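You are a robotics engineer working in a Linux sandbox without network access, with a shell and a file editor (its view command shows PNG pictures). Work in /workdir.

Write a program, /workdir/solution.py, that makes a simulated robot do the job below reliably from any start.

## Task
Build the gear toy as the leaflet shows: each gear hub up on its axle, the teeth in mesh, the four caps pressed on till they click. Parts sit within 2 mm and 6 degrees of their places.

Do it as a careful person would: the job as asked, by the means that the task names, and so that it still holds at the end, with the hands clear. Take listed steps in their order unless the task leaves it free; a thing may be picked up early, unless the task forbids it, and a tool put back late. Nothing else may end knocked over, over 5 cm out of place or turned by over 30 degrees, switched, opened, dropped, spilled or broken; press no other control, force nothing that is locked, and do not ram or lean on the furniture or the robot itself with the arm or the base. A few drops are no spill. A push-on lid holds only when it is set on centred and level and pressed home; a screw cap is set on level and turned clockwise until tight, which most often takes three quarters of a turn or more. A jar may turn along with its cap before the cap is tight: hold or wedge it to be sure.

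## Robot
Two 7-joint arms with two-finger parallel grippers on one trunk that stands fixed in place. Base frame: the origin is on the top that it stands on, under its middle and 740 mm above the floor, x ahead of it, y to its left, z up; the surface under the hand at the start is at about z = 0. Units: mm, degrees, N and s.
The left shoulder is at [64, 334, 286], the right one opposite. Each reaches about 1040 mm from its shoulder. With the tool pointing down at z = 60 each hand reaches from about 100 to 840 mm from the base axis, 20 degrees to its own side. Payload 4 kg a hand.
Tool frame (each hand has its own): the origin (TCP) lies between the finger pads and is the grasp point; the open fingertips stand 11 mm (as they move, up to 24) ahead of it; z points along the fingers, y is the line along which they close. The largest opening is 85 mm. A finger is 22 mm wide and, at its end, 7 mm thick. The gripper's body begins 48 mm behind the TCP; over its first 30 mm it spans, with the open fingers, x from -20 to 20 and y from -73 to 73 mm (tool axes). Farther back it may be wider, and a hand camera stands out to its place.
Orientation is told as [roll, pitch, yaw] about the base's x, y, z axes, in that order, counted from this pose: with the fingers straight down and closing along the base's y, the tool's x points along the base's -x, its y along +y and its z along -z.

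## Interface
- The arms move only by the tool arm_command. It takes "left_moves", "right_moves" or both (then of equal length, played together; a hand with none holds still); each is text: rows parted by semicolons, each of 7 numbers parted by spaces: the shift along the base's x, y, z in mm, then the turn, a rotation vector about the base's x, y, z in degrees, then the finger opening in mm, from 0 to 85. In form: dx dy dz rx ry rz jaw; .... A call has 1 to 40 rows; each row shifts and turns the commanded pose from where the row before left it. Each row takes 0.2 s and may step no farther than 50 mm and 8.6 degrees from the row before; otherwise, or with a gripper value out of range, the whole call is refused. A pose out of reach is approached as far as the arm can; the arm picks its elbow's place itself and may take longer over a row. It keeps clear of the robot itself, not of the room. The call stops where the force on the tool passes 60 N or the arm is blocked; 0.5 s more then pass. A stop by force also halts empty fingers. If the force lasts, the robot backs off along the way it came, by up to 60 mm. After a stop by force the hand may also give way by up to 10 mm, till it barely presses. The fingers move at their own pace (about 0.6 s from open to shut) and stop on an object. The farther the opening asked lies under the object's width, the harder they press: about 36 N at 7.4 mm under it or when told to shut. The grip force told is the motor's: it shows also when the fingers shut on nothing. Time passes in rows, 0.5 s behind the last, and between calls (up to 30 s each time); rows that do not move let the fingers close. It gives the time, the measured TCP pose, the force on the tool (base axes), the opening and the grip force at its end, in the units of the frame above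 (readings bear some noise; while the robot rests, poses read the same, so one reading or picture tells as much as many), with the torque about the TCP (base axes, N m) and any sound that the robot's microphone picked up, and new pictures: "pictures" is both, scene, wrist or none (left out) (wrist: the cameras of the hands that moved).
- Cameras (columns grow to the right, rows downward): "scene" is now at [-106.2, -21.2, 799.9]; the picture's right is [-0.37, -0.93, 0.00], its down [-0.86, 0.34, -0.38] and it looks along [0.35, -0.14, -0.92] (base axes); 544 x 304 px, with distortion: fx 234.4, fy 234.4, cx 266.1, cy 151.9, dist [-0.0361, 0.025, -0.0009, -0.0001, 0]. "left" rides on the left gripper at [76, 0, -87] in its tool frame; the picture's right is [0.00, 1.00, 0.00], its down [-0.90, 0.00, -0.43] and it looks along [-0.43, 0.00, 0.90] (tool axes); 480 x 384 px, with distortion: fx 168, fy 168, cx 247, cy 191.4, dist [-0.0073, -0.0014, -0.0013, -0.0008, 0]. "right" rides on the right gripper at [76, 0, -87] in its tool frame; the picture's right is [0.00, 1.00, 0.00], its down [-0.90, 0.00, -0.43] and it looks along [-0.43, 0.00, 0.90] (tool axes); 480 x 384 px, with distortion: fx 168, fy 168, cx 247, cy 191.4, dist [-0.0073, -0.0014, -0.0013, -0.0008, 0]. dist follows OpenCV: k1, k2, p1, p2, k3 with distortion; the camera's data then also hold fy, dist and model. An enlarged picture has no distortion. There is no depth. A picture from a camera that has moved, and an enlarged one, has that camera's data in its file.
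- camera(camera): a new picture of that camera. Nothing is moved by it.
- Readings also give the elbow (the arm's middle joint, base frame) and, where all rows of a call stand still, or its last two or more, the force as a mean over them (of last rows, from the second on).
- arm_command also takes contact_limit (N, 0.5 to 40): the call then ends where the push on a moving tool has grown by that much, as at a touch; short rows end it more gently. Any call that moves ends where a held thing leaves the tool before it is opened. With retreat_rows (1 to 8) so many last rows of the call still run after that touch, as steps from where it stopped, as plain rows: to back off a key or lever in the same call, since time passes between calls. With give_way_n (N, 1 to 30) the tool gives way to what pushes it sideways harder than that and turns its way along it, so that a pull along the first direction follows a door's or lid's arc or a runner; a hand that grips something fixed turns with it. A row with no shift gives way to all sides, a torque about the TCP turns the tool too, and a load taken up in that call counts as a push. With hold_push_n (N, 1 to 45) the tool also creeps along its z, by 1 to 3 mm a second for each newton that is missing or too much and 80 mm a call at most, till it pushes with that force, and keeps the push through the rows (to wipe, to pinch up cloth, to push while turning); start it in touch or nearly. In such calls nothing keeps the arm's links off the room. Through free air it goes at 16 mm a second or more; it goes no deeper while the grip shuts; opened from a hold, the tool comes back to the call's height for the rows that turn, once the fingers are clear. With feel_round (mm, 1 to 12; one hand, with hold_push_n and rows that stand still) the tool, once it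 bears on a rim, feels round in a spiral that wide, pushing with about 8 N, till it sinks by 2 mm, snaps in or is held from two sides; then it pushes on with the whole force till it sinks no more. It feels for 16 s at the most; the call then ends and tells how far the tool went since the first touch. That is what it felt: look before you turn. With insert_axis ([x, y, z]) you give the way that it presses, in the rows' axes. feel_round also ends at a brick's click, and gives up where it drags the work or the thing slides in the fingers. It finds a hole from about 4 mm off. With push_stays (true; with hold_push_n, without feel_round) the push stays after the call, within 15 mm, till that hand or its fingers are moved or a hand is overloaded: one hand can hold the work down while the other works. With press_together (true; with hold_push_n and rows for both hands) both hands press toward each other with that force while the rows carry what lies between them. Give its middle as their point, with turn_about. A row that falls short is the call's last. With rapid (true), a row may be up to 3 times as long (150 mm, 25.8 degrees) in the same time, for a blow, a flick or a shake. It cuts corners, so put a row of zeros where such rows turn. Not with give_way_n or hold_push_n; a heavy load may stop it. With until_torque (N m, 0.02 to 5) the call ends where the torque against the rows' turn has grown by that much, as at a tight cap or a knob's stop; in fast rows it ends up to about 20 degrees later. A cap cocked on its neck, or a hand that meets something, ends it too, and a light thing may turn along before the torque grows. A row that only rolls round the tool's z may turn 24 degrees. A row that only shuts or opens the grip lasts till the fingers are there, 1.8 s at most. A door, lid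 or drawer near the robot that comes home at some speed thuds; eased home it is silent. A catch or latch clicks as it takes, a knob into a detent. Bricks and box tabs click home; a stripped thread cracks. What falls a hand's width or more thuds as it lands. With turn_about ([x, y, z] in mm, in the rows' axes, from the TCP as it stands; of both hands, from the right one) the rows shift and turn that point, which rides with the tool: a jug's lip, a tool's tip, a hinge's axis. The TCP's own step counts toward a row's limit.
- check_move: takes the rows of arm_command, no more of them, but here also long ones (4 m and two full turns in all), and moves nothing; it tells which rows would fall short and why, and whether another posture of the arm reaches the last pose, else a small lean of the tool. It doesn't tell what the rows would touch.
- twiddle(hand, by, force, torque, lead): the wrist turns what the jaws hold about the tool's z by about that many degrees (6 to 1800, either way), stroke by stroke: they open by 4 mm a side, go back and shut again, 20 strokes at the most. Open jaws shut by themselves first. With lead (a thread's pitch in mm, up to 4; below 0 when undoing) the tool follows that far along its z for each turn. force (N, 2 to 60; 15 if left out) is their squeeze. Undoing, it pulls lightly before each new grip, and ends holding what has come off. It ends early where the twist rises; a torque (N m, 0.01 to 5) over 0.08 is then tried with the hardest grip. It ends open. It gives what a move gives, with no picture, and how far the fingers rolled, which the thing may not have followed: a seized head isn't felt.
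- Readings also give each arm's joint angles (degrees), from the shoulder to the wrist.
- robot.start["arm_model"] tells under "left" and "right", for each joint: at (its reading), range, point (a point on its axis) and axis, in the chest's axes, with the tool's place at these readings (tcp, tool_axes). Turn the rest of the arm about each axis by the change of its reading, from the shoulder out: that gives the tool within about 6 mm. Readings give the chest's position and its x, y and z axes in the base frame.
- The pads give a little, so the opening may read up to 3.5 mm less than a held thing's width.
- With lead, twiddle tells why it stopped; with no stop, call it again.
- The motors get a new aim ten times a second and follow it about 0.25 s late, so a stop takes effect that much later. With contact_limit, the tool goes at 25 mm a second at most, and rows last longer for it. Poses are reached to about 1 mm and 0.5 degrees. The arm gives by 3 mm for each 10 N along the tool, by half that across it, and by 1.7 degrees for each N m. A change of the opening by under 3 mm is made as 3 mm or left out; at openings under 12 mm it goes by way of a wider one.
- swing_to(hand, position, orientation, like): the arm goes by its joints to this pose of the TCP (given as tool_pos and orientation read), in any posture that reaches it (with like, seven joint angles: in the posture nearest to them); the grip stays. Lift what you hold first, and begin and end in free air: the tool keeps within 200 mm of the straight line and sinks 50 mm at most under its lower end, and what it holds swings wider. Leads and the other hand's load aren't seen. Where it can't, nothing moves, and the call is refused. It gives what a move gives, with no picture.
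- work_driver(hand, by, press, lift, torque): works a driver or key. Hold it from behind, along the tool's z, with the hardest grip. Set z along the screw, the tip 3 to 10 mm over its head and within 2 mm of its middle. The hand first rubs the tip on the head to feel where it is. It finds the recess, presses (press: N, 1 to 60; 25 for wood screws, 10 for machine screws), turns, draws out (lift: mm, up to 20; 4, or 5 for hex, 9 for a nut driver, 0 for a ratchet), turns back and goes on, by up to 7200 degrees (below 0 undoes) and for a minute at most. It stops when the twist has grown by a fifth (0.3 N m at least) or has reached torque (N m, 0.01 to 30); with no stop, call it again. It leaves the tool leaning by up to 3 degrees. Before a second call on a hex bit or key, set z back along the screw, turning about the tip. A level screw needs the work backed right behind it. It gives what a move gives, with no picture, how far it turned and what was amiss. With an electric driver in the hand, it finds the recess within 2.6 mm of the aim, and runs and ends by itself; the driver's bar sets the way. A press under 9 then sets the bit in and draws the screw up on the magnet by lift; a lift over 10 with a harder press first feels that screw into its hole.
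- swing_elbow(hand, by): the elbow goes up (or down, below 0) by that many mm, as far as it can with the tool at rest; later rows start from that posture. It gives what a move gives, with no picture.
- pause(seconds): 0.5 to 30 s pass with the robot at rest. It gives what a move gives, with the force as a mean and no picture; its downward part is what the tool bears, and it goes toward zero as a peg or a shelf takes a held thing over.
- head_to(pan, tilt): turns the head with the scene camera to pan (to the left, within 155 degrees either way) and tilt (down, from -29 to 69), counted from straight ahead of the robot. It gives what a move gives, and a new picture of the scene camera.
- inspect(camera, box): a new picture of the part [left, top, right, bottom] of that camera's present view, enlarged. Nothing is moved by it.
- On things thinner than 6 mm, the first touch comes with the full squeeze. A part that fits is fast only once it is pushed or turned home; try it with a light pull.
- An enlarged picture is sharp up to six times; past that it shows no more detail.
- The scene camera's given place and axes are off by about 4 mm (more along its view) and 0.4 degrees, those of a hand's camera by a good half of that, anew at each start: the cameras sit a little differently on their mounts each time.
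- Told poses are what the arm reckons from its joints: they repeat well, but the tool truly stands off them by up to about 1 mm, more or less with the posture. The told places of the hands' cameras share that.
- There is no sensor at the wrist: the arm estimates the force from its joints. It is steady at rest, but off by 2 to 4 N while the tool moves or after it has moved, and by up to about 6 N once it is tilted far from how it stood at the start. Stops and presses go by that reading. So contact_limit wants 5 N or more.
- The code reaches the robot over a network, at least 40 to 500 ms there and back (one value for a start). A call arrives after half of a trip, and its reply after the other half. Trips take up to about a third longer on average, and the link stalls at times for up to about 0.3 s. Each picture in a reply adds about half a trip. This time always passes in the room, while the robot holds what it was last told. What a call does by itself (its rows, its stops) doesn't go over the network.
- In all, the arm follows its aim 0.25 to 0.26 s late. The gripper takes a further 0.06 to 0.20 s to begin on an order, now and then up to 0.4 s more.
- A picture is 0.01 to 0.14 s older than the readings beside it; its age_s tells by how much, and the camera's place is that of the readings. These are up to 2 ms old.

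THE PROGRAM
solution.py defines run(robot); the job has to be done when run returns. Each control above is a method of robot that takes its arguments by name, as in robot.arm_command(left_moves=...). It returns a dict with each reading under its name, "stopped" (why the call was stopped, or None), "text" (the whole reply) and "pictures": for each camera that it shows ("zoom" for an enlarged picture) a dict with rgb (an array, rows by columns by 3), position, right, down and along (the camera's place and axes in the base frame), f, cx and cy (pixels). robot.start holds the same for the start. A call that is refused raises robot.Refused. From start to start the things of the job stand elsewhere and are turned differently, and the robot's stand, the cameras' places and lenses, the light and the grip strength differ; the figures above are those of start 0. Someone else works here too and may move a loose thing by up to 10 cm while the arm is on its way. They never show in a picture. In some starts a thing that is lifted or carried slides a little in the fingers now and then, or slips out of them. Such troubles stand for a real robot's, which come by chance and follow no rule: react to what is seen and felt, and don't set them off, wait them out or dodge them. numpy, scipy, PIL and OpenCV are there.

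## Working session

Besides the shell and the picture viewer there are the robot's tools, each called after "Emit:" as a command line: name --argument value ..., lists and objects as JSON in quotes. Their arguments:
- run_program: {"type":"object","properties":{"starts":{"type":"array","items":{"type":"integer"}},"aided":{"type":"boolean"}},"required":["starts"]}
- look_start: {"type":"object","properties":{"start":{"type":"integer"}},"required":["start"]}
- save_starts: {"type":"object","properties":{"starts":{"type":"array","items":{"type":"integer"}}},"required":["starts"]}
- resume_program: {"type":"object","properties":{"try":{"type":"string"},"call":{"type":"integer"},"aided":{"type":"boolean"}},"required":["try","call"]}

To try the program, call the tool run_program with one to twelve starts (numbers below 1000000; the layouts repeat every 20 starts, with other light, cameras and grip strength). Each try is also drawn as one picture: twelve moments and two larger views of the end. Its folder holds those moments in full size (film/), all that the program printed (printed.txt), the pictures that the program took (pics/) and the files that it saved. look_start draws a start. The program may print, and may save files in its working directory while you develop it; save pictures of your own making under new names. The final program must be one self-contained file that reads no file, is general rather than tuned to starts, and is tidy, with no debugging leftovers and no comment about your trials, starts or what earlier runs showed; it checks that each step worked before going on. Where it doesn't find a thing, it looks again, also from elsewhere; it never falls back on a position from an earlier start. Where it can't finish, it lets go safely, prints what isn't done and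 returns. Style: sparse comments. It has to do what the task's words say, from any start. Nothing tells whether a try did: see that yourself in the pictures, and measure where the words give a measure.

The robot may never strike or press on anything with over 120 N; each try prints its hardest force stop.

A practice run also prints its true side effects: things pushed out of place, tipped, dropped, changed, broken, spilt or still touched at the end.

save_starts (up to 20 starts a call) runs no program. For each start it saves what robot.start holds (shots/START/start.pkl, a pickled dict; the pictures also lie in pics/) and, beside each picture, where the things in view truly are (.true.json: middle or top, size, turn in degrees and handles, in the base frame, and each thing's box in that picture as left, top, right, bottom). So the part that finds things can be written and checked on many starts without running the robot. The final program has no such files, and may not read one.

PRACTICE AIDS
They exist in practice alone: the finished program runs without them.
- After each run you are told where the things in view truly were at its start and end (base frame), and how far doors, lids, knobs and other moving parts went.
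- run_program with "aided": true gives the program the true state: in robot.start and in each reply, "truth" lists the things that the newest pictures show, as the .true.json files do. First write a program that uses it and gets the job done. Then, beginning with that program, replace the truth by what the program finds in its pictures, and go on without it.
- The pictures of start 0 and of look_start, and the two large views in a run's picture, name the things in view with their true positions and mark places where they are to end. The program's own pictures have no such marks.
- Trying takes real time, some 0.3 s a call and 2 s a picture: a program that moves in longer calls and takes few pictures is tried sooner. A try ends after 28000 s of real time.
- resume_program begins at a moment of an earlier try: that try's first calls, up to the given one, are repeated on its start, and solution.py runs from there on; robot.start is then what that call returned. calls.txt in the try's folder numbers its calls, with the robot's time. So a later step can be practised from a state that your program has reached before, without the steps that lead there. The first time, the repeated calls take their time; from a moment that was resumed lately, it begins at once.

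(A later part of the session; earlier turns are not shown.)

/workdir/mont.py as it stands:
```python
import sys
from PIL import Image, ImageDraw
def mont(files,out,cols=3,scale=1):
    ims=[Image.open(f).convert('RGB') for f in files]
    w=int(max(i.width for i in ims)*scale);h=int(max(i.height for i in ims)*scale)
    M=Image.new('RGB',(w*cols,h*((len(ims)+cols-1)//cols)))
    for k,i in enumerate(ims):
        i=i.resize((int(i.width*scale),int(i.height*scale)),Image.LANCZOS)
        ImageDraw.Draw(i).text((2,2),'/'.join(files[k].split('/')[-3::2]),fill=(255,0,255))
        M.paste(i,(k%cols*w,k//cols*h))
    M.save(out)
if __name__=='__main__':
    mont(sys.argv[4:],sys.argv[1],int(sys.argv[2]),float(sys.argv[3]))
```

Emit:
run_program --starts '[70,71,72,73,74,75,76,77,78,79]'

```text
start 70: the program ran to its end; ended at 518 s after 322 calls; force stops 0; side effects: none; picture: runs/030_start70/film.png
truly, at the start (base frame, mm): gear board middle [287.0, 81.0, 26.0], turned 71.0 degrees; red gear middle [137.0, -150.0, 17.0], turned -104.0 degrees; yellow gear middle [196.0, -266.0, 10.0], turned 118.0 degrees; blue gear middle [235.0, 279.0, 10.0], turned -76.0 degrees; green gear middle [431.0, -33.0, 10.0], turned -89.0 degrees; axle cap middle [462.0, 65.0, 9.0], turned -106.0 degrees; axle cap middle [362.0, 274.0, 9.0], turned 167.0 degrees; axle cap middle [343.0, -184.0, 9.0], turned -44.0 degrees; axle cap middle [354.0, -244.0, 9.0], turned 60.0 degrees; leaflet middle [598.0, 142.0, 133.0], turned -90.0 degrees
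truly, at the end (base frame, mm): gear board middle [287.0, 81.0, 26.0], turned 71.0 degrees; red gear middle [272.0, 22.0, 39.0], turned 71.0 degrees; yellow gear middle [261.0, 73.0, 32.0], turned 129.0 degrees; blue gear middle [300.0, 102.0, 32.0], turned 47.0 degrees; green gear middle [290.0, 153.0, 32.0], turned 153.0 degrees; axle cap middle [272.0, 21.0, 52.0], turned -82.0 degrees; axle cap middle [261.0, 73.0, 52.0], turned 87.0 degrees; axle cap middle [300.0, 101.0, 52.0], turned -4.0 degrees; axle cap middle [290.0, 153.0, 52.0], turned 117.0 degrees; lantern rib middle [410.0, 673.0, 75.0], turned -90.0 degrees; lantern rib middle [365.0, 673.0, 75.0], turned -90.0 degrees; lantern rib middle [320.0, 673.0, 75.0], turned -90.0 degrees; top plate middle [375.0, 535.0, 24.0], turned -86.0 degrees; white base middle [311.0, -825.0, 18.0], turned -92.0 degrees; leaflet middle [629.0, 850.0, 133.0], turned -90.0 degrees; white base middle [219.0, -825.0, 18.0], turned -88.0 degrees
Setback: the blue part is not in the fingers
The toy is built.
calls 322 time 517.7 cpu 13

start 71: the program ran to its end; ended at 548 s after 314 calls; force stops 0; side effects: none; picture: runs/030_start71/film.png
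truly, at the start (base frame, mm): gear board middle [330.0, 26.0, 26.0], turned -95.0 degrees; red gear middle [370.0, -351.0, 17.0], turned 21.0 degrees; yellow gear middle [162.0, 141.0, 10.0], turned -148.0 degrees; blue gear middle [297.0, 348.0, 10.0], turned -41.0 degrees; green gear middle [459.0, -10.0, 10.0], turned -35.0 degrees; axle cap middle [350.0, 271.0, 9.0], turned -100.0 degrees; axle cap middle [433.0, 266.0, 9.0], turned -17.0 degrees; axle cap middle [230.0, 146.0, 9.0], turned 12.0 degrees; axle cap middle [227.0, -122.0, 9.0], turned 93.0 degrees; leaflet middle [624.0, 74.0, 133.0], turned -92.0 degrees; top plate middle [375.0, 535.0, 24.0], turned -86.0 degrees; lantern rib middle [410.0, 673.0, 75.0], turned -90.0 degrees; lantern rib middle [365.0, 673.0, 75.0], turned -90.0 degrees; lantern rib middle [320.0, 673.0, 75.0], turned -90.0 degrees
truly, at the end (base frame, mm): gear board middle [331.0, 27.0, 26.0], turned -95.0 degrees; red gear middle [330.0, 88.0, 39.0], turned -94.0 degrees; yellow gear middle [354.0, 41.0, 32.0], turned -120.0 degrees; blue gear middle [324.0, 4.0, 32.0], turned -41.0 degrees; green gear middle [346.0, -44.0, 32.0], turned 31.0 degrees; axle cap middle [323.0, 3.0, 52.0], turned -165.0 degrees; axle cap middle [346.0, -44.0, 52.0], turned -53.0 degrees; axle cap middle [330.0, 88.0, 52.0], turned 36.0 degrees; axle cap middle [354.0, 41.0, 52.0], turned 86.0 degrees; lantern rib middle [410.0, 673.0, 75.0], turned -90.0 degrees; lantern rib middle [365.0, 673.0, 75.0], turned -90.0 degrees; lantern rib middle [320.0, 673.0, 75.0], turned -90.0 degrees; top plate middle [375.0, 535.0, 24.0], turned -86.0 degrees; white base middle [311.0, -825.0, 18.0], turned -92.0 degrees; lantern base middle [335.0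, 850.0, 78.0], turned -90.0 degrees; leaflet middle [629.0, 850.0, 133.0], turned -90.0 degrees
The toy is built.
calls 314 time 547.7 cpu 12

start 72: the program ran to its end; ended at 575 s after 354 calls; force stops 0; side effects: none; picture: runs/030_start72/film.png
truly, at the start (base frame, mm): gear board middle [235.0, -50.0, 26.0], turned -90.0 degrees; red gear middle [361.0, -16.0, 17.0], turned -36.0 degrees; yellow gear middle [337.0, -215.0, 10.0], turned -57.0 degrees; blue gear middle [45.0, 135.0, 10.0], turned -67.0 degrees; green gear middle [313.0, 175.0, 10.0], turned -44.0 degrees; axle cap middle [388.0, 92.0, 9.0], turned -12.0 degrees; axle cap middle [173.0, 327.0, 9.0], turned 86.0 degrees; axle cap middle [99.0, -50.0, 9.0], turned 179.0 degrees; axle cap middle [122.0, 18.0, 9.0], turned -37.0 degrees; leaflet middle [529.0, -50.0, 133.0], turned -90.0 degrees; lantern rib middle [310.0, 573.0, 75.0], turned -90.0 degrees; top plate middle [275.0, 435.0, 24.0], turned -86.0 degrees; lantern rib middle [265.0, 573.0, 75.0], turned -90.0 degrees; leaflet middle [529.0, 750.0, 133.0], turned -90.0 degrees
truly, at the end (base frame, mm): gear board middle [233.0, -148.0, 26.0], turned -90.0 degrees; red gear middle [228.0, -88.0, 39.0], turned -90.0 degrees; yellow gear middle [255.0, -132.0, 32.0], turned 51.0 degrees; blue gear middle [227.0, -172.0, 32.0], turned 39.0 degrees; green gear middle [253.0, -218.0, 32.0], turned -100.0 degrees; axle cap middle [227.0, -172.0, 52.0], turned -48.0 degrees; axle cap middle [253.0, -218.0, 52.0], turned 55.0 degrees; axle cap middle [228.0, -87.0, 52.0], turned 163.0 degrees; axle cap middle [255.0, -133.0, 52.0], turned -23.0 degrees; lantern rib middle [310.0, 573.0, 75.0], turned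 -90.0 degrees; lantern rib middle [265.0, 573.0, 75.0], turned -90.0 degrees; lantern rib middle [220.0, 573.0, 75.0], turned -90.0 degrees; leaflet middle [529.0, 750.0, 133.0], turned -90.0 degrees; top plate middle [275.0, 435.0, 24.0], turned -86.0 degrees; lantern base middle [235.0, 750.0, 78.0], turned -90.0 degrees
The toy is built.
calls 354 time 575.0 cpu 13

start 73: the program ran to its end; ended at 581 s after 396 calls; force stops 0; side effects: none; picture: runs/030_start73/film.png
truly, at the start (base frame, mm): gear board middle [301.0, -17.0, 26.0], turned -85.0 degrees; red gear middle [394.0, -208.0, 17.0], turned -113.0 degrees; yellow gear middle [211.0, -285.0, 10.0], turned 132.0 degrees; blue gear middle [374.0, 289.0, 10.0], turned -161.0 degrees; green gear middle [193.0, 204.0, 10.0], turned -10.0 degrees; axle cap middle [330.0, 209.0, 9.0], turned 60.0 degrees; axle cap middle [444.0, 37.0, 9.0], turned 143.0 degrees; axle cap middle [284.0, -324.0, 9.0], turned 46.0 degrees; axle cap middle [162.0, -137.0, 9.0], turned -90.0 degrees; leaflet middle [630.0, -35.0, 133.0], turned -91.0 degrees; top plate middle [375.0, 435.0, 24.0], turned -86.0 degrees
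truly, at the end (base frame, mm): gear board middle [300.0, -17.0, 26.0], turned -85.0 degrees; red gear middle [289.0, 43.0, 39.0], turned -85.0 degrees; yellow gear middle [321.0, 1.0, 32.0], turned 28.0 degrees; blue gear middle [296.0, -41.0, 32.0], turned -89.0 degrees; green gear middle [327.0, -84.0, 32.0], turned 41.0 degrees; axle cap middle [321.0, 1.0, 52.0], turned 74.0 degrees; axle cap middle [289.0, 43.0, 52.0], turned -165.0 degrees; axle cap middle [327.0, -84.0, 52.0], turned 51.0 degrees; axle cap middle [296.0, -41.0, 52.0], turned -75.0 degrees; lantern rib middle [410.0, 573.0, 75.0], turned -90.0 degrees; lantern rib middle [365.0, 573.0, 75.0], turned -90.0 degrees; lantern rib middle [320.0, 573.0, 75.0], turned -90.0 degrees; top plate middle [375.0, 435.0, 24.0], turned -86.0 degrees; leaflet middle [629.0, 750.0, 133.0], turned -90.0 degrees; lantern base middle [335.0, 750.0, 78.0], turned -90.0 degrees
The toy is built.
calls 396 time 580.9 cpu 23

start 74: the program ran to its end; ended at 526 s after 330 calls; force stops 0; side effects: none; picture: runs/030_start74/film.png
truly, at the start (base frame, mm): gear board middle [349.0, 15.0, 26.0], turned 1.0 degrees; red gear middle [94.0, -214.0, 17.0], turned 54.0 degrees; yellow gear middle [244.0, -119.0, 10.0], turned 109.0 degrees; blue gear middle [149.0, 58.0, 10.0], turned 27.0 degrees; green gear middle [240.0, 270.0, 10.0], turned 21.0 degrees; axle cap middle [274.0, 187.0, 9.0], turned 146.0 degrees; axle cap middle [364.0, -228.0, 9.0], turned 121.0 degrees; leaflet middle [579.0, 0.0, 133.0], turned -90.0 degrees; top plate middle [325.0, 485.0, 24.0], turned -86.0 degrees; lantern rib middle [360.0, 623.0, 75.0], turned -90.0 degrees; lantern rib middle [315.0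, 623.0, 75.0], turned -90.0 degrees; lantern rib middle [270.0, 623.0, 75.0], turned -90.0 degrees
truly, at the end (base frame, mm): gear board middle [349.0, 15.0, 26.0], turned 0.0 degrees; red gear middle [288.0, 9.0, 39.0], turned 0.0 degrees; yellow gear middle [333.0, 37.0, 32.0], turned -107.0 degrees; blue gear middle [372.0, 10.0, 32.0], turned 110.0 degrees; green gear middle [418.0, 36.0, 32.0], turned 127.0 degrees; axle cap middle [288.0, 9.0, 52.0], turned 85.0 degrees; axle cap middle [333.0, 37.0, 52.0], turned 125.0 degrees; lantern rib middle [360.0, 623.0, 75.0], turned -90.0 degrees; lantern rib middle [315.0, 623.0, 75.0], turned -90.0 degrees; lantern rib middle [270.0, 623.0, 75.0], turned -90.0 degrees; top plate middle [325.0, 485.0, 24.0], turned -86.0 degrees; leaflet middle [579.0, 800.0, 133.0], turned -90.0 degrees; lantern base middle [285.0, 800.0, 78.0], turned -90.0 degrees
The toy is built.
calls 330 time 525.5 cpu 13

start 75: the program ran to its end; ended at 534 s after 314 calls; force stops 0; side effects: none; picture: runs/030_start75/film.png
truly, at the start (base frame, mm): gear board middle [214.0, 128.0, 26.0], turned -163.0 degrees; red gear middle [258.0, -140.0, 17.0], turned 90.0 degrees; yellow gear middle [202.0, -26.0, 10.0], turned -114.0 degrees; blue gear middle [415.0, 132.0, 10.0], turned 144.0 degrees; green gear middle [373.0, -52.0, 10.0], turned -152.0 degrees; axle cap middle [224.0, 252.0, 9.0], turned 89.0 degrees; axle cap middle [423.0, 264.0, 9.0], turned 54.0 degrees; axle cap middle [431.0, 18.0, 9.0], turned -75.0 degrees; axle cap middle [139.0, -311.0, 9.0], turned 20.0 degrees; leaflet middle [579.0, -50.0, 133.0], turned -90.0 degrees; top plate middle [325.0, 435.0, 24.0], turned -86.0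 degrees; lantern rib middle [360.0, 573.0, 75.0], turned -90.0 degrees; lantern rib middle [315.0, 573.0, 75.0], turned -90.0 degrees; lantern rib middle [270.0, 573.0, 75.0], turned -90.0 degrees
truly, at the end (base frame, mm): gear board middle [213.0, 128.0, 26.0], turned -163.0 degrees; red gear middle [269.0, 152.0, 39.0], turned -163.0 degrees; yellow gear middle [235.0, 112.0, 32.0], turned 6.0 degrees; blue gear middle [188.0, 127.0, 32.0], turned 98.0 degrees; green gear middle [153.0, 88.0, 32.0], turned -147.0 degrees; axle cap middle [269.0, 152.0, 52.0], turned 33.0 degrees; axle cap middle [188.0, 126.0, 52.0], turned 72.0 degrees; axle cap middle [234.0, 112.0, 52.0], turned -69.0 degrees; axle cap middle [153.0, 88.0, 52.0], turned 54.0 degrees; lantern rib middle [360.0, 573.0, 75.0], turned -90.0 degrees; lantern rib middle [315.0, 573.0, 75.0], turned -90.0 degrees; lantern rib middle [270.0, 573.0, 75.0], turned -90.0 degrees; leaflet middle [579.0, 750.0, 133.0], turned -90.0 degrees; top plate middle [325.0, 435.0, 24.0], turned -86.0 degrees; lantern base middle [285.0, 750.0, 78.0], turned -90.0 degrees
The toy is built.
calls 314 time 533.5 cpu 12

start 76: the program ran to its end; ended at 632 s after 371 calls; force stops 0; side effects: none; picture: runs/030_start76/film.png
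truly, at the start (base frame, mm): gear board middle [278.0, 54.0, 26.0], turned -88.0 degrees; red gear middle [148.0, -17.0, 17.0], turned -101.0 degrees; yellow gear middle [84.0, 104.0, 10.0], turned 108.0 degrees; blue gear middle [93.0, 219.0, 10.0], turned 137.0 degrees; green gear middle [259.0, 341.0, 10.0], turned 133.0 degrees; axle cap middle [284.0, 247.0, 9.0], turned 31.0 degrees; axle cap middle [389.0, 24.0, 9.0], turned 132.0 degrees; axle cap middle [143.0, 128.0, 9.0], turned 1.0 degrees; axle cap middle [233.0, -197.0, 9.0], turned 94.0 degrees; leaflet middle [529.0, 50.0, 133.0], turned -90.0 degrees; top plate middle [275.0, 535.0, 24.0], turned -86.0 degrees; lantern rib middle [310.0, 673.0, 75.0], turned -90.0 degrees
truly, at the end (base frame, mm): gear board middle [274.0, -6.0, 26.0], turned -85.0 degrees; red gear middle [263.0, 54.0, 39.0], turned -85.0 degrees; yellow gear middle [295.0, 12.0, 32.0], turned 0.0 degrees; blue gear middle [270.0, -30.0, 32.0], turned 138.0 degrees; green gear middle [300.0, -73.0, 32.0], turned 177.0 degrees; axle cap middle [300.0, -73.0, 52.0], turned 14.0 degrees; axle cap middle [263.0, 54.0, 52.0], turned 174.0 degrees; axle cap middle [270.0, -30.0, 52.0], turned -16.0 degrees; axle cap middle [295.0, 12.0, 52.0], turned 95.0 degrees; lantern rib middle [310.0, 673.0, 75.0], turned -90.0 degrees; top plate middle [275.0, 535.0, 24.0], turned -86.0 degrees; leaflet middle [529.0, 850.0, 133.0], turned -90.0 degrees
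Setback: the cap part is not to be had
The toy is built.
calls 371 time 632.4 cpu 19

start 77: the program ran to its end; ended at 416 s after 293 calls; force stops 0; side effects: none; picture: runs/030_start77/film.png
truly, at the start (base frame, mm): gear board middle [284.0, 24.0, 26.0], turned 179.0 degrees; red gear middle [380.0, -117.0, 17.0], turned 21.0 degrees; yellow gear middle [224.0, -115.0, 10.0], turned -97.0 degrees; blue gear middle [463.0, 26.0, 10.0], turned -133.0 degrees; green gear middle [396.0, 183.0, 10.0], turned -75.0 degrees; axle cap middle [284.0, 131.0, 9.0], turned -127.0 degrees; axle cap middle [315.0, 289.0, 9.0], turned -56.0 degrees; axle cap middle [354.0, -221.0, 9.0], turned -32.0 degrees; axle cap middle [455.0, -277.0, 9.0], turned -29.0 degrees; leaflet middle [626.0, -32.0, 133.0], turned -90.0 degrees; top plate middle [375.0, 435.0, 24.0], turned -86.0 degrees
truly, at the end (base frame, mm): gear board middle [284.0, 24.0, 26.0], turned -180.0 degrees; red gear middle [345.0, 30.0, 39.0], turned -180.0 degrees; yellow gear middle [300.0, 2.0, 32.0], turned 15.0 degrees; blue gear middle [260.0, 29.0, 32.0], turned -144.0 degrees; green gear middle [214.0, 3.0, 32.0], turned -35.0 degrees; axle cap middle [345.0, 30.0, 52.0], turned -70.0 degrees; axle cap middle [260.0, 29.0, 52.0], turned -37.0 degrees; axle cap middle [300.0, 2.0, 52.0], turned 26.0 degrees; axle cap middle [215.0, 3.0, 52.0], turned 30.0 degrees; lantern rib middle [410.0, 573.0, 75.0], turned -90.0 degrees; lantern rib middle [365.0, 573.0, 75.0], turned -90.0 degrees; lantern rib middle [320.0, 573.0, 75.0], turned -90.0 degrees; top plate middle [375.0, 435.0, 24.0], turned -86.0 degrees; lantern base middle [335.0, 750.0, 78.0], turned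 -90.0 degrees; leaflet middle [629.0, 750.0, 133.0], turned -90.0 degrees; lantern rib middle [410.0, 927.0, 75.0], turned 90.0 degrees
The toy is built.
calls 293 time 415.6 cpu 11

start 78: the program ran to its end; ended at 559 s after 355 calls; force stops 0; side effects: none; picture: runs/030_start78/film.png
truly, at the start (base frame, mm): gear board middle [128.0, 0.0, 26.0], turned 92.0 degrees; red gear middle [347.0, -132.0, 17.0], turned 28.0 degrees; yellow gear middle [303.0, 35.0, 10.0], turned 177.0 degrees; blue gear middle [299.0, 136.0, 10.0], turned -39.0 degrees; green gear middle [106.0, 204.0, 10.0], turned 14.0 degrees; axle cap middle [405.0, 3.0, 9.0], turned 24.0 degrees; axle cap middle [115.0, -210.0, 9.0], turned 118.0 degrees; axle cap middle [287.0, -241.0, 9.0], turned 128.0 degrees; leaflet middle [529.0, 50.0, 133.0], turned -90.0 degrees; top plate middle [275.0, 535.0, 24.0], turned -86.0 degrees; lantern rib middle [310.0, 673.0, 75.0], turned -90.0 degrees; lantern rib middle [265.0, 673.0, 75.0], turned -90.0 degrees
truly, at the end (base frame, mm): gear board middle [128.0, -1.0, 26.0], turned 92.0 degrees; red gear middle [136.0, -61.0, 39.0], turned 92.0 degrees; yellow gear middle [107.0, -17.0, 32.0], turned 67.0 degrees; blue gear middle [133.0, 23.0, 32.0], turned -102.0 degrees; green gear middle [105.0, 68.0, 32.0], turned 151.0 degrees; axle cap middle [133.0, 23.0, 52.0], turned -78.0 degrees; axle cap middle [107.0, -17.0, 52.0], turned -20.0 degrees; axle cap middle [105.0, 68.0, 52.0], turned 152.0 degrees; axle cap middle [136.0, -61.0, 52.0], turned 116.0 degrees; lantern rib middle [310.0, 673.0, 75.0], turned -90.0 degrees; lantern rib middle [265.0, 673.0, 75.0], turned -90.0 degrees; top plate middle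 [275.0, 535.0, 24.0], turned -86.0 degrees; leaflet middle [529.0, 850.0, 133.0], turned -90.0 degrees
The toy is built.
calls 355 time 559.3 cpu 14

start 79: the program ran to its end; ended at 493 s after 310 calls; force stops 0; side effects: none; picture: runs/030_start79/film.png
truly, at the start (base frame, mm): gear board middle [407.0, 162.0, 26.0], turned 87.0 degrees; red gear middle [467.0, -54.0, 17.0], turned -141.0 degrees; yellow gear middle [112.0, -61.0, 10.0], turned -82.0 degrees; blue gear middle [194.0, 304.0, 10.0], turned -136.0 degrees; green gear middle [468.0, 397.0, 10.0], turned 41.0 degrees; axle cap middle [361.0, 429.0, 9.0], turned 16.0 degrees; axle cap middle [265.0, 190.0, 9.0], turned 71.0 degrees; axle cap middle [190.0, -151.0, 9.0], turned 67.0 degrees; axle cap middle [344.0, 14.0, 9.0], turned -156.0 degrees; top plate middle [375.0, 585.0, 24.0], turned -86.0 degrees; lantern rib middle [410.0, 723.0, 75.0], turned -90.0 degrees; leaflet middle [629.0, 100.0, 133.0], turned -90.0 degrees; lantern rib middle [365.0, 723.0, 75.0], turned -90.0 degrees; lantern rib middle [320.0, 723.0, 75.0], turned -90.0 degrees
truly, at the end (base frame, mm): gear board middle [407.0, 163.0, 26.0], turned 87.0 degrees; red gear middle [410.0, 102.0, 39.0], turned 86.0 degrees; yellow gear middle [384.0, 148.0, 32.0], turned -76.0 degrees; blue gear middle [414.0, 186.0, 32.0], turned -11.0 degrees; green gear middle [391.0, 233.0, 32.0], turned -35.0 degrees; axle cap middle [414.0, 186.0, 52.0], turned -19.0 degrees; axle cap middle [384.0, 148.0, 52.0], turned 113.0 degrees; axle cap middle [410.0, 102.0, 52.0], turned 155.0 degrees; lantern rib middle [410.0, 723.0, 75.0], turned -90.0 degrees; lantern rib middle [365.0, 723.0, 75.0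], turned -90.0 degrees; lantern rib middle [320.0, 723.0, 75.0], turned -90.0 degrees; top plate middle [375.0, 585.0, 24.0], turned -86.0 degrees; white base middle [311.0, -775.0, 18.0], turned -92.0 degrees; white base middle [219.0, -775.0, 18.0], turned -88.0 degrees
The toy is built.
calls 310 time 493.0 cpu 11
```

```bash
cd /workdir && python3 summ.py runs/030_start7[23469] | cut -c1-420
```

```text
== runs/030_start72
S
 #43 red: id1.00 c L(0.99 0.12 0.41 31.48) 24.8 L(1.00 z46.6 y-90) 0.3 => z22.4 y-90 1.00
 #73 yel: id1.00 c R(1.00 -0.30 0.06 31.42) 24.8 R(0.99 z47.0 y107) 0.6 => z22.8 y-86 1.00
 #110 blu: id1.00 c DOWN L(1.00 4.85 0.44 33.80) id1.00 c L(0.99 -0.23 0.40 31.88) 25.3 L(0.98 z47.2 y132) 4.8 L(0.99 z30.2 y139) 0.5 => z22.7 y-94 1.00
 #173 gre: id1.00 c L(0.98 -0.06 0.37 32.18) 25.4 L(1.00 z47.5 y-32) 5.2 L(0.96 z30.1 y-22) 0.8 => z22.4 y-100 1.00 cap 48.28 0.25
 #209 cap: id1.00 c L(0.92 0.05 0.47 26.17) 3.6 SNAP -0.6 => z22.6 y-90 1.00 cap 43.74 1.00
 #236 cap: id1.00 c L(1.00 -0.29 0.42 26.42) 3.5 SNAP -0.1 => z22.6 y-87 0.93 cap 43.32 1.00
 #263 cap: id0.98 c L(0.89 -0.04 0.42 26.05) 3.5 SNAP -1.3 => z22.6 y-94 0.99 cap 43.24 1.00
 #290 cap: id1.00 c DOWN R(1.00 1.22 0.09 27.85) id1.00 c L(0.94 -0.06 0.43 26.02) 4.0 SNAP -0.8 => z22.4 y-100 0.96 cap 43.28 0.98
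 CRANK => z22.1 y-91 0.99
== runs/030_start73
S
 #42 red: id1.00 c R(0.99 -0.12 0.18 31.37) 25.1 R(0.99 z47.2 y-85) 0.2 => z22.9 y-85 1.00
 #72 yel: id1.00 c L(1.00 0.52 0.37 31.78) 24.5 L(0.99 z46.4 y-110) 0.1 => z22.6 y-83 1.00
 #108 blu: id1.00 c L(1.00 0.59 0.35 31.75) 25.1 L(0.99 z47.1 y63) 0.2 => z22.9 y-89 0.99
 #139 gre: id1.00 c R(1.00 -0.50 0.17 31.62) 25.5 R(0.98 z47.4 y44) 0.2 => z22.7 y-94 1.00 cap 43.68 0.27
 #174 cap: id1.00 c R(0.94 -0.05 0.25 26.74) 2.9 SNAP -1.1 => z22.9 y-85 1.00 cap 44.08 1.00
 #201 cap: id1.00 c L(0.33 0.36 0.00 25.56) L(0.30 0.36 0.00 25.56) DOWN L(0.33 0.36 0.00 25.56) id(1.00 z8.30 89.7) id(1.00 z9.78 [  0.79 -92.47]) c DOWN L(0.62 2.58 0.48 28.35) id(1.00 z17.79 0.0) id(1.00 z18.30 0.0) c DOWN id(1.00 z8.29 [ 86.17 -19.74]) c DOWN L(1.00 -5.00 0.39 24.10) id1.00 c L(0.97 0.37 0.41 26.11) 4.0 SNAP -0.3 => z22.9 y-83 0.92 cap 43.65 1.00
 #336 cap: id1.00 c L(0.94 -0.09 0.39 26.35) 4.1 SNAP -3.3 => z22.9 y-89 0.99 cap 43.56 1.00
 #363 cap: id1.00 c L(0.94 -0.09 0.41 26.18) 3.8 SNAP -0.7 => z22.3 y-94 0.96 cap 43.14 0.98
 CRANK => z22.6 y-85 1.00
== runs/030_start74
S
 #42 red: id0.97 c DOWN L(0.93 1.09 -0.17 33.63) id0.98 c L(0.96 0.02 -0.05 32.31) 25.0 L(0.96 z47.2 y1) 0.1 => z22.6 y1 0.99
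 #93 yel: id1.00 c R(1.00 0.44 -0.06 31.71) 25.2 R(0.99 z47.3 y142) 0.5 => z22.8 y4 1.00
 #128 blu: id1.00 c R(1.00 0.09 -0.17 31.37) 25.1 R(1.00 z47.2 y92) 0.6 => z23.1 y-3 0.99
 #159 gre: id1.00 c R(1.00 -0.37 -0.13 31.88) 24.8 R(1.00 z46.5 y105) 0.2 => z22.8 y-8 1.00 cap 42.49 0.18
 #190 cap: id0.98 c R(1.00 -0.39 -0.09 25.69) 3.4 SNAP -2.0 => z22.6 y1 1.00 cap 43.62 1.00
 #217 cap: id1.00 c R(1.00 -0.72 -0.07 26.05) 3.7 SNAP -1.7 => z23.0 y4 0.93 cap 43.67 0.95
 #244 cap: id1.00 c L(0.92 -0.16 -0.03 26.56) 3.6 SNAP -1.3 => z23.3 y-4 0.97 cap 44.18 1.00
 #275 cap: id1.00 c DOWN L(1.00 5.57 -0.03 28.59) id1.00 c L(1.00 -0.26 -0.06 25.80) 3.6 SNAP -3.3 => z22.9 y-8 0.96 cap 43.94 0.98
 CRANK => z22.7 y0 0.99
== runs/030_start76
S
 #43 red: id1.00 c R(0.99 -0.01 0.37 31.41) 25.0 R(0.99 z47.1 y-86) 0.2 => z22.9 y-86 1.00
 #72 yel: id1.00 c DOWN L(0.99 2.33 0.01 33.21) id1.00 c L(1.00 -0.02 -0.07 31.87) 25.1 L(1.00 z47.0 y-110) 0.1 => z22.6 y-83 1.00
 #129 blu: id1.00 c DOWN R(1.00 2.21 0.47 33.30) id1.00 c R(0.99 -0.51 0.44 31.71) 25.1 R(0.99 z46.9 y5) 0.5 => z22.8 y-90 0.98
 #185 gre: id1.00 c R(0.98 -0.27 0.41 31.38) 25.7 R(1.00 z47.9 y41) 0.2 => z22.6 y-93 1.00 cap 44.71 0.12
 #216 cap: id0.98 c R(0.94 -0.03 0.45 26.22) 4.0 0.7 SNAP -3.8 => z22.9 y-86 1.00 cap 43.99 1.00
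 #244 cap: id1.00 c L(0.91 0.14 0.04 26.14) 3.1 SNAP -1.4 => z22.6 y-82 0.91 cap 43.54 0.98
 #275 cap: ! the left arm found no way ! the right arm found no way ! the cap part is not to be had => z22.3 y-90 0.97 cap 48.94 0.13 S
 #307 cap: id1.00 c R(0.97 -0.46 0.44 26.14) 3.2 SNAP -3.6 => z22.9 y-90 0.98 cap 43.81 1.00
 #337 cap: id1.00 c R(1.00 0.06 0.48 26.25) 4.0 SNAP -2.4 => z22.7 y-93 0.96 cap 43.41 0.97
 CRANK => z22.8 y-86 1.00
== runs/030_start79
S
 #40 red: id1.00 c R(0.99 0.18 0.31 31.14) 24.8 R(1.00 z47.1 y86) 0.4 => z22.8 y87 1.00
 #69 yel: id1.00 c id1.00 id1.00 c L(1.00 1.01 0.05 31.83) 25.1 L(1.00 z46.9 y7) 0.2 => z22.8 y91 1.00
 #117 blu: id1.00 c R(1.00 -0.44 0.27 31.37) 25.0 R(0.99 z47.1 y146) 0.5 => z22.6 y84 0.99
 #153 gre: id1.00 c L(0.98 -0.55 0.02 31.76) 24.8 L(0.99 z47.2 y-80) 0.5 => z22.8 y78 1.00 cap 44.49 0.13
 #188 cap: id1.00 c L(0.97 0.45 0.02 25.54) 4.2 SNAP 0.1 => z22.9 y87 1.00 cap 43.81 1.00
 #215 cap: id0.98 c R(0.97 -0.31 0.32 26.11) 3.6 SNAP -0.6 => z22.8 y90 0.92 cap 43.87 0.93
 #246 cap: id1.00 c L(0.97 0.03 0.03 25.89) 3.6 SNAP -0.6 => z23.2 y84 0.99 cap 43.71 1.00
 #276 cap: id1.00 c L(1.00 0.03 0.01 26.03) 3.1 SNAP -0.7 => z22.8 y78 0.95 cap 43.76 0.93
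 CRANK => z22.9 y87 1.00
```

View /workdir/runs/030_start74/film.png

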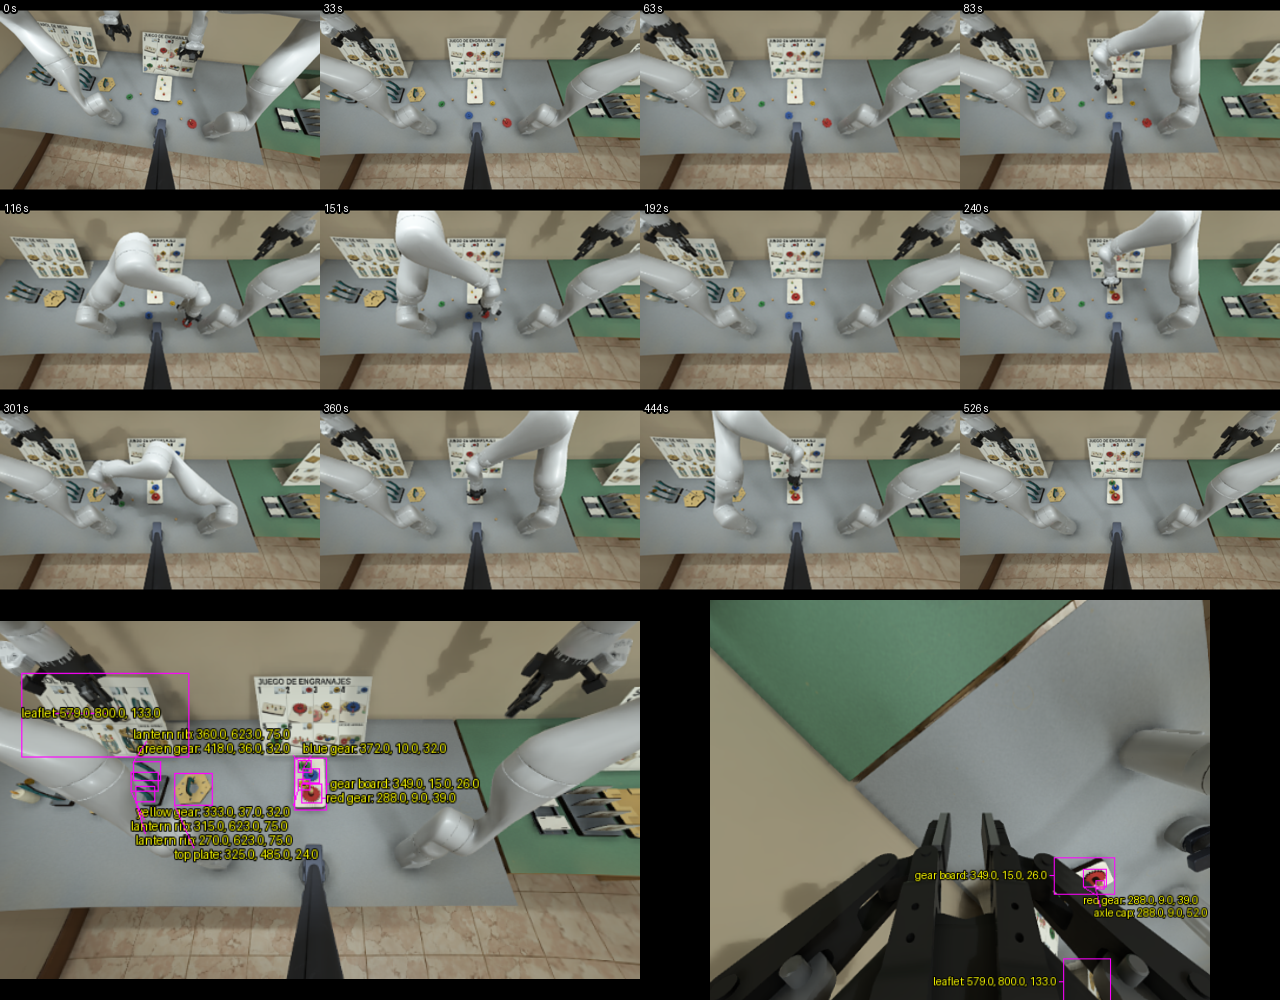

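```bash
cd /workdir && cat pic.py; ls runs/030_start74/pics | tail -3; awk '/#201 > fit_part/,/> set_down/' runs/030_start73/trace.txt | cut -c1-200 | head -40; echo; awk '/#275 > fit_part/,/#307 > fit_part/' runs/030_start76/trace.txt | cut -c1-260 | head -60
```

```text
import sys
from replay import Replay
from mont import mont
r=Replay(sys.argv[1]); fs=[f for n in sys.argv[4:] for f in r.file(int(n))]
mont(fs,'/tmp/m.png',int(sys.argv[2]),float(sys.argv[3]))
366_zoom.png
367_zoom.json
367_zoom.png
 #201 > fit_part cap yellow
  #201 > pick cap yellow
   #201 > travel right [403.88 -571.11 340.00 y-125.0 r0.0] 
   #204 > travel left [329.78 208.00 116.50 y-22.5 r0.0] 
   #208 > spot left cap[329.78 208.00 -0.46 y-0.0 r[ 0.01 -0.01]]
    #209 > identify left cap [328.28 210.5    8.  ] (arr,arr,arr,arr,arr,arr,arr,arr) = Fit([327.78 209.48 0.33 y-0.0 r[-0.01 -0.01]] 1.00 n60)
   < spot = cap[327.78 209.48 0.33 y-0.0 r[-0.01 -0.01]]
   #210 > close_on left cap[327.78 209.48 0.33 y-0.0 r[-0.01 -0.01]] [0.00 0.00 26.50 y-22.5 r0.0]
    #212 > measure left cap[327.78 209.48 0.33 y-0.0 r[-0.01 -0.01]] () = Fit([328.17 209.53 0.28 y-0.0 r[-0.01  0.01]] 1.00 n60)
    #215 > measure left cap[328.17 209.53 0.28 y-0.0 r[-0.01  0.01]] (view) = Fit([328.44 209.38 1.05 y-0.0 r[0.13 0.06]] 1.00 n120)
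   < close_on = True
  < pick = Grasp(-9 left [0.00 0.00 26.50 y-22.5 r0.0] True) cap[0.36 0.00 25.56 y-22.3 r0.1]
  #218 > aim_at_axle left yellow
   #218 > travel left [306.64 29.86 93.56 y-62.4 r0.1] 
   #220 > look_at_load left = False Fit([305.61 28.67 71.62 y-40.1 r[ 0.07 -0.08]] 0.33 n24) cap[0.36 0.00 25.56 y-22.3 r0.1]
  #221 > aim_at_axle left yellow
   #221 > travel left [306.64 29.86 93.56 y-62.4 r0.1] 
   #222 > look_at_load left = False Fit([306.05 26.66 72.03 y-39.4 r[-13.35  -7.19]] 0.30 n24) cap[0.36 0.00 25.56 y-22.3 r0.1]
  #223 > set_down left yellow

 #275 > fit_part cap blue
  #275 > pick cap blue
   #275 > travel left [520.63 25.20 116.50 y-33.7 r0.0]
    ! the left arm found no way
   #276 > travel left [520.63 25.20 116.50 y11.3 r0.0]
    ! the left arm found no way
   #277 > travel left [520.63 25.20 116.50 y-78.8 r0.0]
    ! the left arm found no way
   #278 > travel left [520.63 25.20 116.50 y56.3 r0.0]
    ! the left arm found no way
   #279 > travel left [520.63 25.20 116.50 y-123.8 r0.0]
    ! the left arm found no way
   #280 > travel left [520.63 25.20 116.50 y101.3 r0.0]
    ! the left arm found no way
   #281 > travel left [520.63 25.20 116.50 y-168.8 r0.0]
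    ! the left arm found no way
   #282 > travel left [404.31 570.79 340.00 y125.0 r0.0] 
   #285 > travel right [520.63 25.20 116.50 y33.8 r0.0]
   posture off [-9.49 -0.03 -9.2   0.1  -0.2  -0.16  0.18] [  5.49  -1.47   0.    98.2   -0.    83.26 -89.68]
    ! the right arm found no way
   #287 > travel right [520.63 25.20 116.50 y78.7 r0.0]
    ! the right arm found no way
   #288 > travel right [520.63 25.20 116.50 y-11.2 r0.0]
    ! the right arm found no way
   #289 > travel right [520.63 25.20 116.50 y123.7 r0.0]
    ! the right arm found no way
   #290 > travel right [520.63 25.20 116.50 y-56.3 r0.0]
    ! the right arm found no way
   ! the cap part is not to be had
  ! the cap part is not to be had
 #291 > survey
  #291 > travel right [404.18 -571.01 340.00 y-125.0 r0.0] 
  #295 > scene_leaflet = [460.00 108.00 0.00 y-1.5 r[0. 0.]]
  #296 > scene_board = [275.20 -5.16 -0.40 y-85.1 r[ 0.01 -0.01]]
  #301 > take_stock (view,view,view,view)  cap[284.98 246.25 -0.48 y0.0 r[ 0.   -0.01]] cap[143.59 127.35 -0.17 y0.0 r[ 0. -0.]]
  #301 > face_board
   #301 > travel left [305.20 -57.12 124.60 y-60.0 r0.0] 
   #305 > look_at_board left = Fit([274.08 -4.63 -0.32 y-85.2 r[0.03 0.02]] 0.97 n245)
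  < face_board = left
  #306 > inspect_axle left blue
   #306 > look_at_gear left blue [274.08 -4.63 0.00 y-85.2 r[0. 0.]] (2,2,4,1,1,9) = Fit([270.61 -29.20 22.33 y-89.6 r[-0.18 -0.1 ]] 0.97 n210)
   #307 > look_at_cap Fit([270.61 -29.20 22.33 y-89.6 r[-0.18 -0.1 ]] 0.97 n210) = Fit([270.56 -29.19 48.94 y-89.6 r[-0.18 -0.1 ]] 0.13 n60)
  < inspect_axle  STATE 100
  #307 > search 
 #307 > fit_part cap blue
```

```bash
cd /workdir && for s in 72 76; do echo == $s; grep -E "look_at_board|scene_board|STOP" runs/030_start$s/trace.txt | cut -c1-130 | awk '{k=$0; if (match($0,/\[[-0-9.]+ [-0-9.]+/)) {split(substr($0,RSTART+1,RLENGTH-1),a," "); if ((a[1]-x)^2+(a[2]-y)^2>25) {print prev; print $0}; x=a[1]; y=a[2]} prev=$0}'; done
```

```text
== 72

  #8 > scene_board = [236.85 -54.80 1.28 y-90.0 r[-0.02 -0.06]]
  #8 > scene_board = [236.85 -54.80 1.28 y-90.0 r[-0.02 -0.06]]
   #12 > look_at_board left (15,15,8,0.60,0.60,6) = Fit([231.92 -147.87 -0.59 y-90.3 r[0.14 0.05]] 0.99 n165)
   #33 > look_at_board right (15,15,8,0.60,0.60,6) = Fit([233.05 -147.96 0.24 y-90.1 r[ 0.04 -0.13]] 0.99 n285)
  #37 > scene_board = [234.87 -153.02 1.30 y-90.1 r[-0.03 -0.07]]
  #37 > scene_board = [234.87 -153.02 1.30 y-90.1 r[-0.03 -0.07]]
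   #60 > look_at_board left = Fit([232.93 -147.32 0.43 y-90.4 r[-0.02 -0.06]] 0.89 n193)
== 76

  #9 > scene_board = [278.60 56.57 -0.89 y-87.4 r[ 0.   -0.02]]
  #9 > scene_board = [278.60 56.57 -0.89 y-87.4 r[ 0.   -0.02]]
   #13 > look_at_board left (15,15,8,0.60,0.60,6) = Fit([274.88 -6.22 0.39 y-85.2 r[-0.09 -0.19]] 1.00 n232)
```

```bash
cd /workdir && grep -nE "scene_leaflet|take_stock|calibrate" runs/030_start76/trace.txt | cut -c1-520; python3 pic.py runs/030_start73 3 0.6 220 222 ; cp /tmp/m.png /tmp/m73.png; python3 pic.py runs/030_start76 2 0.8 8 39 295; cp /tmp/m.png /tmp/m76.png
```

```text
5:  #8 > scene_leaflet = [643.00 -408.00 0.00 y-1.5 r[0. 0.]]
7:  #10 > calibrate left
15:  < calibrate  [-0.82 -0.84  0.45] [-0.13 -0.13 -0.03]
16:  #25 > calibrate right
24:  < calibrate  [ 0.82 -0.79 -2.16] [ 0.16  0.02 -0.05]
26:  #38 > scene_leaflet = [643.00 -402.00 0.00 y-1.5 r[0. 0.]]
27:  #43 > take_stock (view,view,view,view)  red[148.38 -17.13 1.09 y-100.9 r[ 0.   -0.01]] blue[94.14 218.13 0.89 y4.7 r[ 0.01 -0.  ]] yellow[85.67 103.37 0.57 y-3.1 r[-0.02  0.04]] green[259.32 340.43 0.57 y-1.4 r[ 0.04 -0.03]] cap[389.98 24.30 -0.46 y-0.0 r[ 0.   -0.01]] cap[284.92 246.24 -0.46 y0.0 r[ 0.   -0.01]] cap[233.73 -195.86 -0.26 y-0.0 r[ 0.   -0.01]] cap[520.63 25.20 -0.14 y0.0 r[-0. -0.]]
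289:  #295 > scene_leaflet = [460.00 108.00 0.00 y-1.5 r[0. 0.]]
291:  #301 > take_stock (view,view,view,view)  cap[284.98 246.25 -0.48 y0.0 r[ 0.   -0.01]] cap[143.59 127.35 -0.17 y0.0 r[ 0. -0.]]Traceback (most recent call last):
  File "/workdir/pic.py", line 5, in <module>
    mont(fs,'/tmp/m.png',int(sys.argv[2]),float(sys.argv[3]))
    ~~~~^^^^^^^^^^^^^^^^^^^^^^^^^^^^^^^^^^^^^^^^^^^^^^^^^^^^^
  File "/workdir/mont.py", line 5, in mont
    w=int(max(i.width for i in ims)*scale);h=int(max(i.height for i in ims)*scale)
          ~~~^^^^^^^^^^^^^^^^^^^^^^
ValueError: max() iterable argument is empty
```

View /tmp/m73.png

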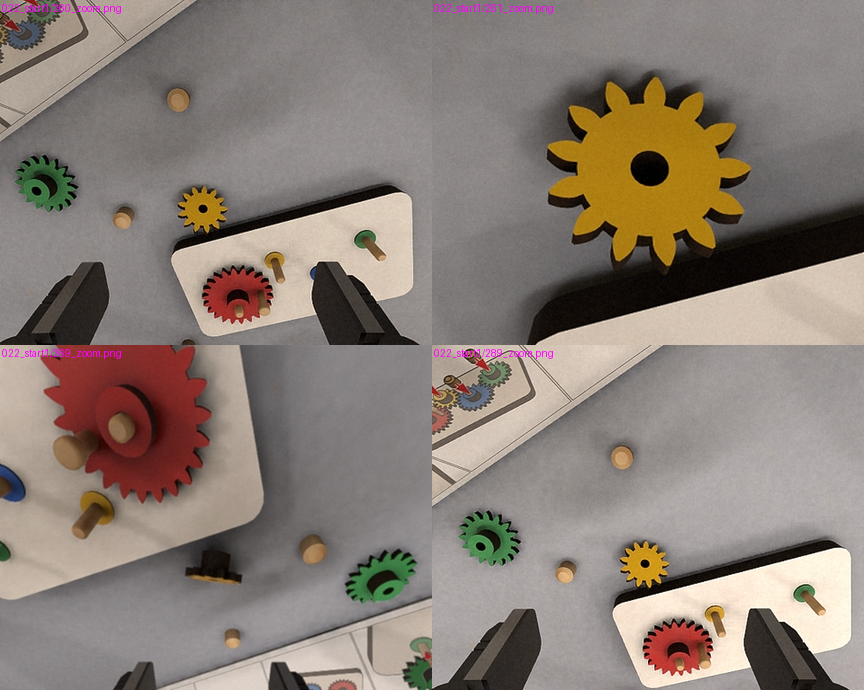

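View /tmp/m76.png

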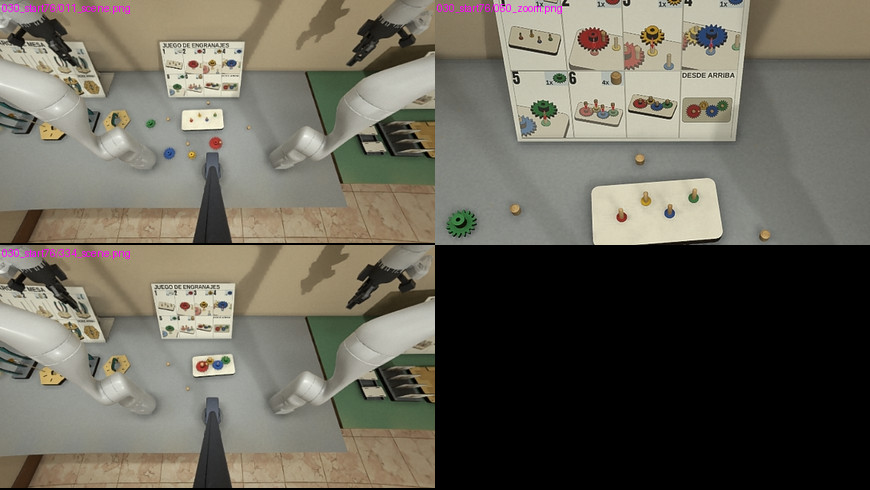

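View /workdir/runs/030_start74/pics/366_zoom.png

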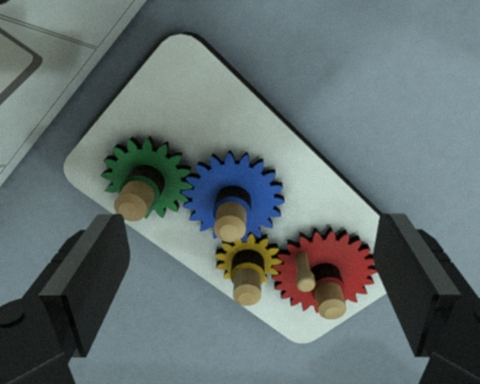

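```bash
cd /workdir && cat replay.py truth.py; grep -H -m2 "scene_leaflet" runs/029*/trace.txt runs/030*/trace.txt | sed 's/runs\///; s/\/trace.txt//' | awk '{print $1,$6,$7,$9}' | paste - - ; ls runs/030_start76/ runs/030_start76/pics | head -30; sed -n 1,14p runs/030_start76/calls.txt | cut -c1-150
```

```text
import pickle,glob,numpy as np
from PIL import Image
class Done(BaseException): pass
class Replay:
    class Refused(Exception): pass
    def __init__(s,run,stop=10**9):
        s.rec=pickle.load(open(f'{run}/rec.pkl','rb')); s.n=0; s.stop=stop; s.files={}
        for f in sorted(glob.glob(f'{run}/pics/*.png')):
            a=np.array(Image.open(f).convert('RGB')); s.files[(a.shape,int(a.sum()))]=(a,f)
        s.start=s.fill(s.rec[0][2])
    def fill(s,r):
        return {**r,'pictures':{c:{**p,'rgb':s.files.get(p['rgb'],(np.zeros(p['rgb'][0],'u1'),''))[0]} for c,p in r['pictures'].items()}}
    def file(s,n): return [s.files[p['rgb']][1] for p in s.rec[n][2]['pictures'].values()]
    def __getattr__(s,n):
        def g(**k):
            s.n+=1
            if s.n>s.stop or s.n>=len(s.rec): raise Done()
            name,_,r=s.rec[s.n]
            if name!=n: print('diverged at',s.n,name,n); raise Done()
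            if isinstance(r,str): raise s.Refused(r)
            return s.fill(r)
        return g
def play(run,stop,src=None,patch=None):
    """returns (namespace, job, frames) with the program halted when it asks for call stop+1"""
    import sys
    g={'_p':lambda *a:0,'_s':str}; text=open(src or f'{run}/solution.py').read().split('# ---- development only')[0]; exec(text,g)
    if patch: patch(g)
    r=g['R']=Replay(run,stop); job=g['Job'](r); frames={}
    try: job.build()
    except Done:
        tb=sys.exc_info()[2]
        while tb: frames[tb.tb_frame.f_code.co_name]=dict(tb.tb_frame.f_locals); tb=tb.tb_next
    return g,job,frames
import json,glob,pickle
def truth(s):
    out=[]
    for c in ['scene','left','right']:
        for t in json.load(open(f'shots/{s}/pics/000_{c}.true.json'))['things']:
            if not any(o['name']==t['name'] and o['centre']==t['centre'] for o in out): out.append(t)
    return out
if __name__=='__main__':
  for s in range(20):
    d=pickle.load(open(f'shots/{s}/start.pkl','rb'))
    print('==',s,d['left_tool_pos'],d['right_tool_pos'],d['head pan, tilt'],d['pictures']['scene']['position'], d['pictures']['scene']['f'], d['pictures']['left']['f'])
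    print('  '+'; '.join(f"{t['name']} {[int(x) for x in t['centre']]} {[int(x) for x in t['size']] if t['name'] not in('axle cap',) else ''} y{int(t['yaw'])}"+(f" tilt{t['tilt']}" if t['tilt'] else '') for t in truth(s)))
029_start60: [478.00 -105.00 y0.0	029_start60: [481.00 -99.00 y0.0
029_start61: [550.00 57.00 y-1.5	029_start61: [541.00 54.00 y0.0
029_start62: [451.00 -42.00 y0.0	029_start62: [457.00 -30.00 y-1.5
029_start63: [493.00 36.00 y1.5	029_start63: [484.00 21.00 y0.0
029_start64: [529.00 51.00 y0.0	029_start64: [529.00 39.00 y1.5
029_start65: [433.00 42.00 y-1.5	029_start65: [430.00 36.00 y-1.5
029_start66: [535.00 -48.00 y0.0	029_start66: [532.00 -54.00 y-1.5
029_start67: [538.00 99.00 y-1.5	029_start67: [535.00 105.00 y0.0
029_start68: [490.00 -6.00 y-1.5	029_start68: [481.00 0.00 y-1.5
029_start69: [526.00 78.00 y-1.5	029_start69: [532.00 72.00 y-1.5
030_start70: [502.00 138.00 y1.5	030_start70: [502.00 141.00 y0.0
030_start71: [526.00 87.00 y-3.0	030_start71: [532.00 72.00 y-1.5
030_start72: [436.00 -51.00 y0.0	030_start72: [433.00 -63.00 y1.5
030_start73: [532.00 -39.00 y0.0	030_start73: [535.00 -36.00 y0.0
030_start74: [487.00 9.00 y-1.5	030_start74: [484.00 -12.00 y1.5
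030_start75: [490.00 -54.00 y1.5	030_start75: [487.00 -51.00 y-1.5
030_start76: [643.00 -408.00 y-1.5	030_start76: [643.00 -402.00 y-1.5
030_start77: [541.00 -48.00 y1.5	030_start77: [535.00 -39.00 y1.5
030_start78: [433.00 60.00 y0.0	030_start78: [433.00 54.00 y0.0
030_start79: [535.00 96.00 y-1.5	030_start79: [532.00 102.00 y0.0
runs/030_start76/:
calls.txt
film
film.png
pics
printed.txt
rec.pkl
solution.py
trace.txt

runs/030_start76/pics:
000_left.json
000_left.png
000_right.json
000_right.png
000_scene.json
000_scene.png
011_scene.json
011_scene.png
012_zoom.json
012_zoom.png
013_zoom.json
013_zoom.png
018_zoom.json
018_zoom.png
019_zoom.json
019_zoom.png
020_zoom.json
020_zoom.png
024_zoom.json
1 1.6 s arm_command
2 8.3 s swing_to
3 15.0 s swing_to
4 16.0 s arm_command
5 17.2 s arm_command
6 29.3 s swing_to
7 30.3 s arm_command
8 31.5 s head_to
9 31.7 s inspect
10 32.0 s inspect
11 33.4 s swing_to
12 37.7 s swing_to
13 38.7 s arm_command
14 38.8 s inspect
```

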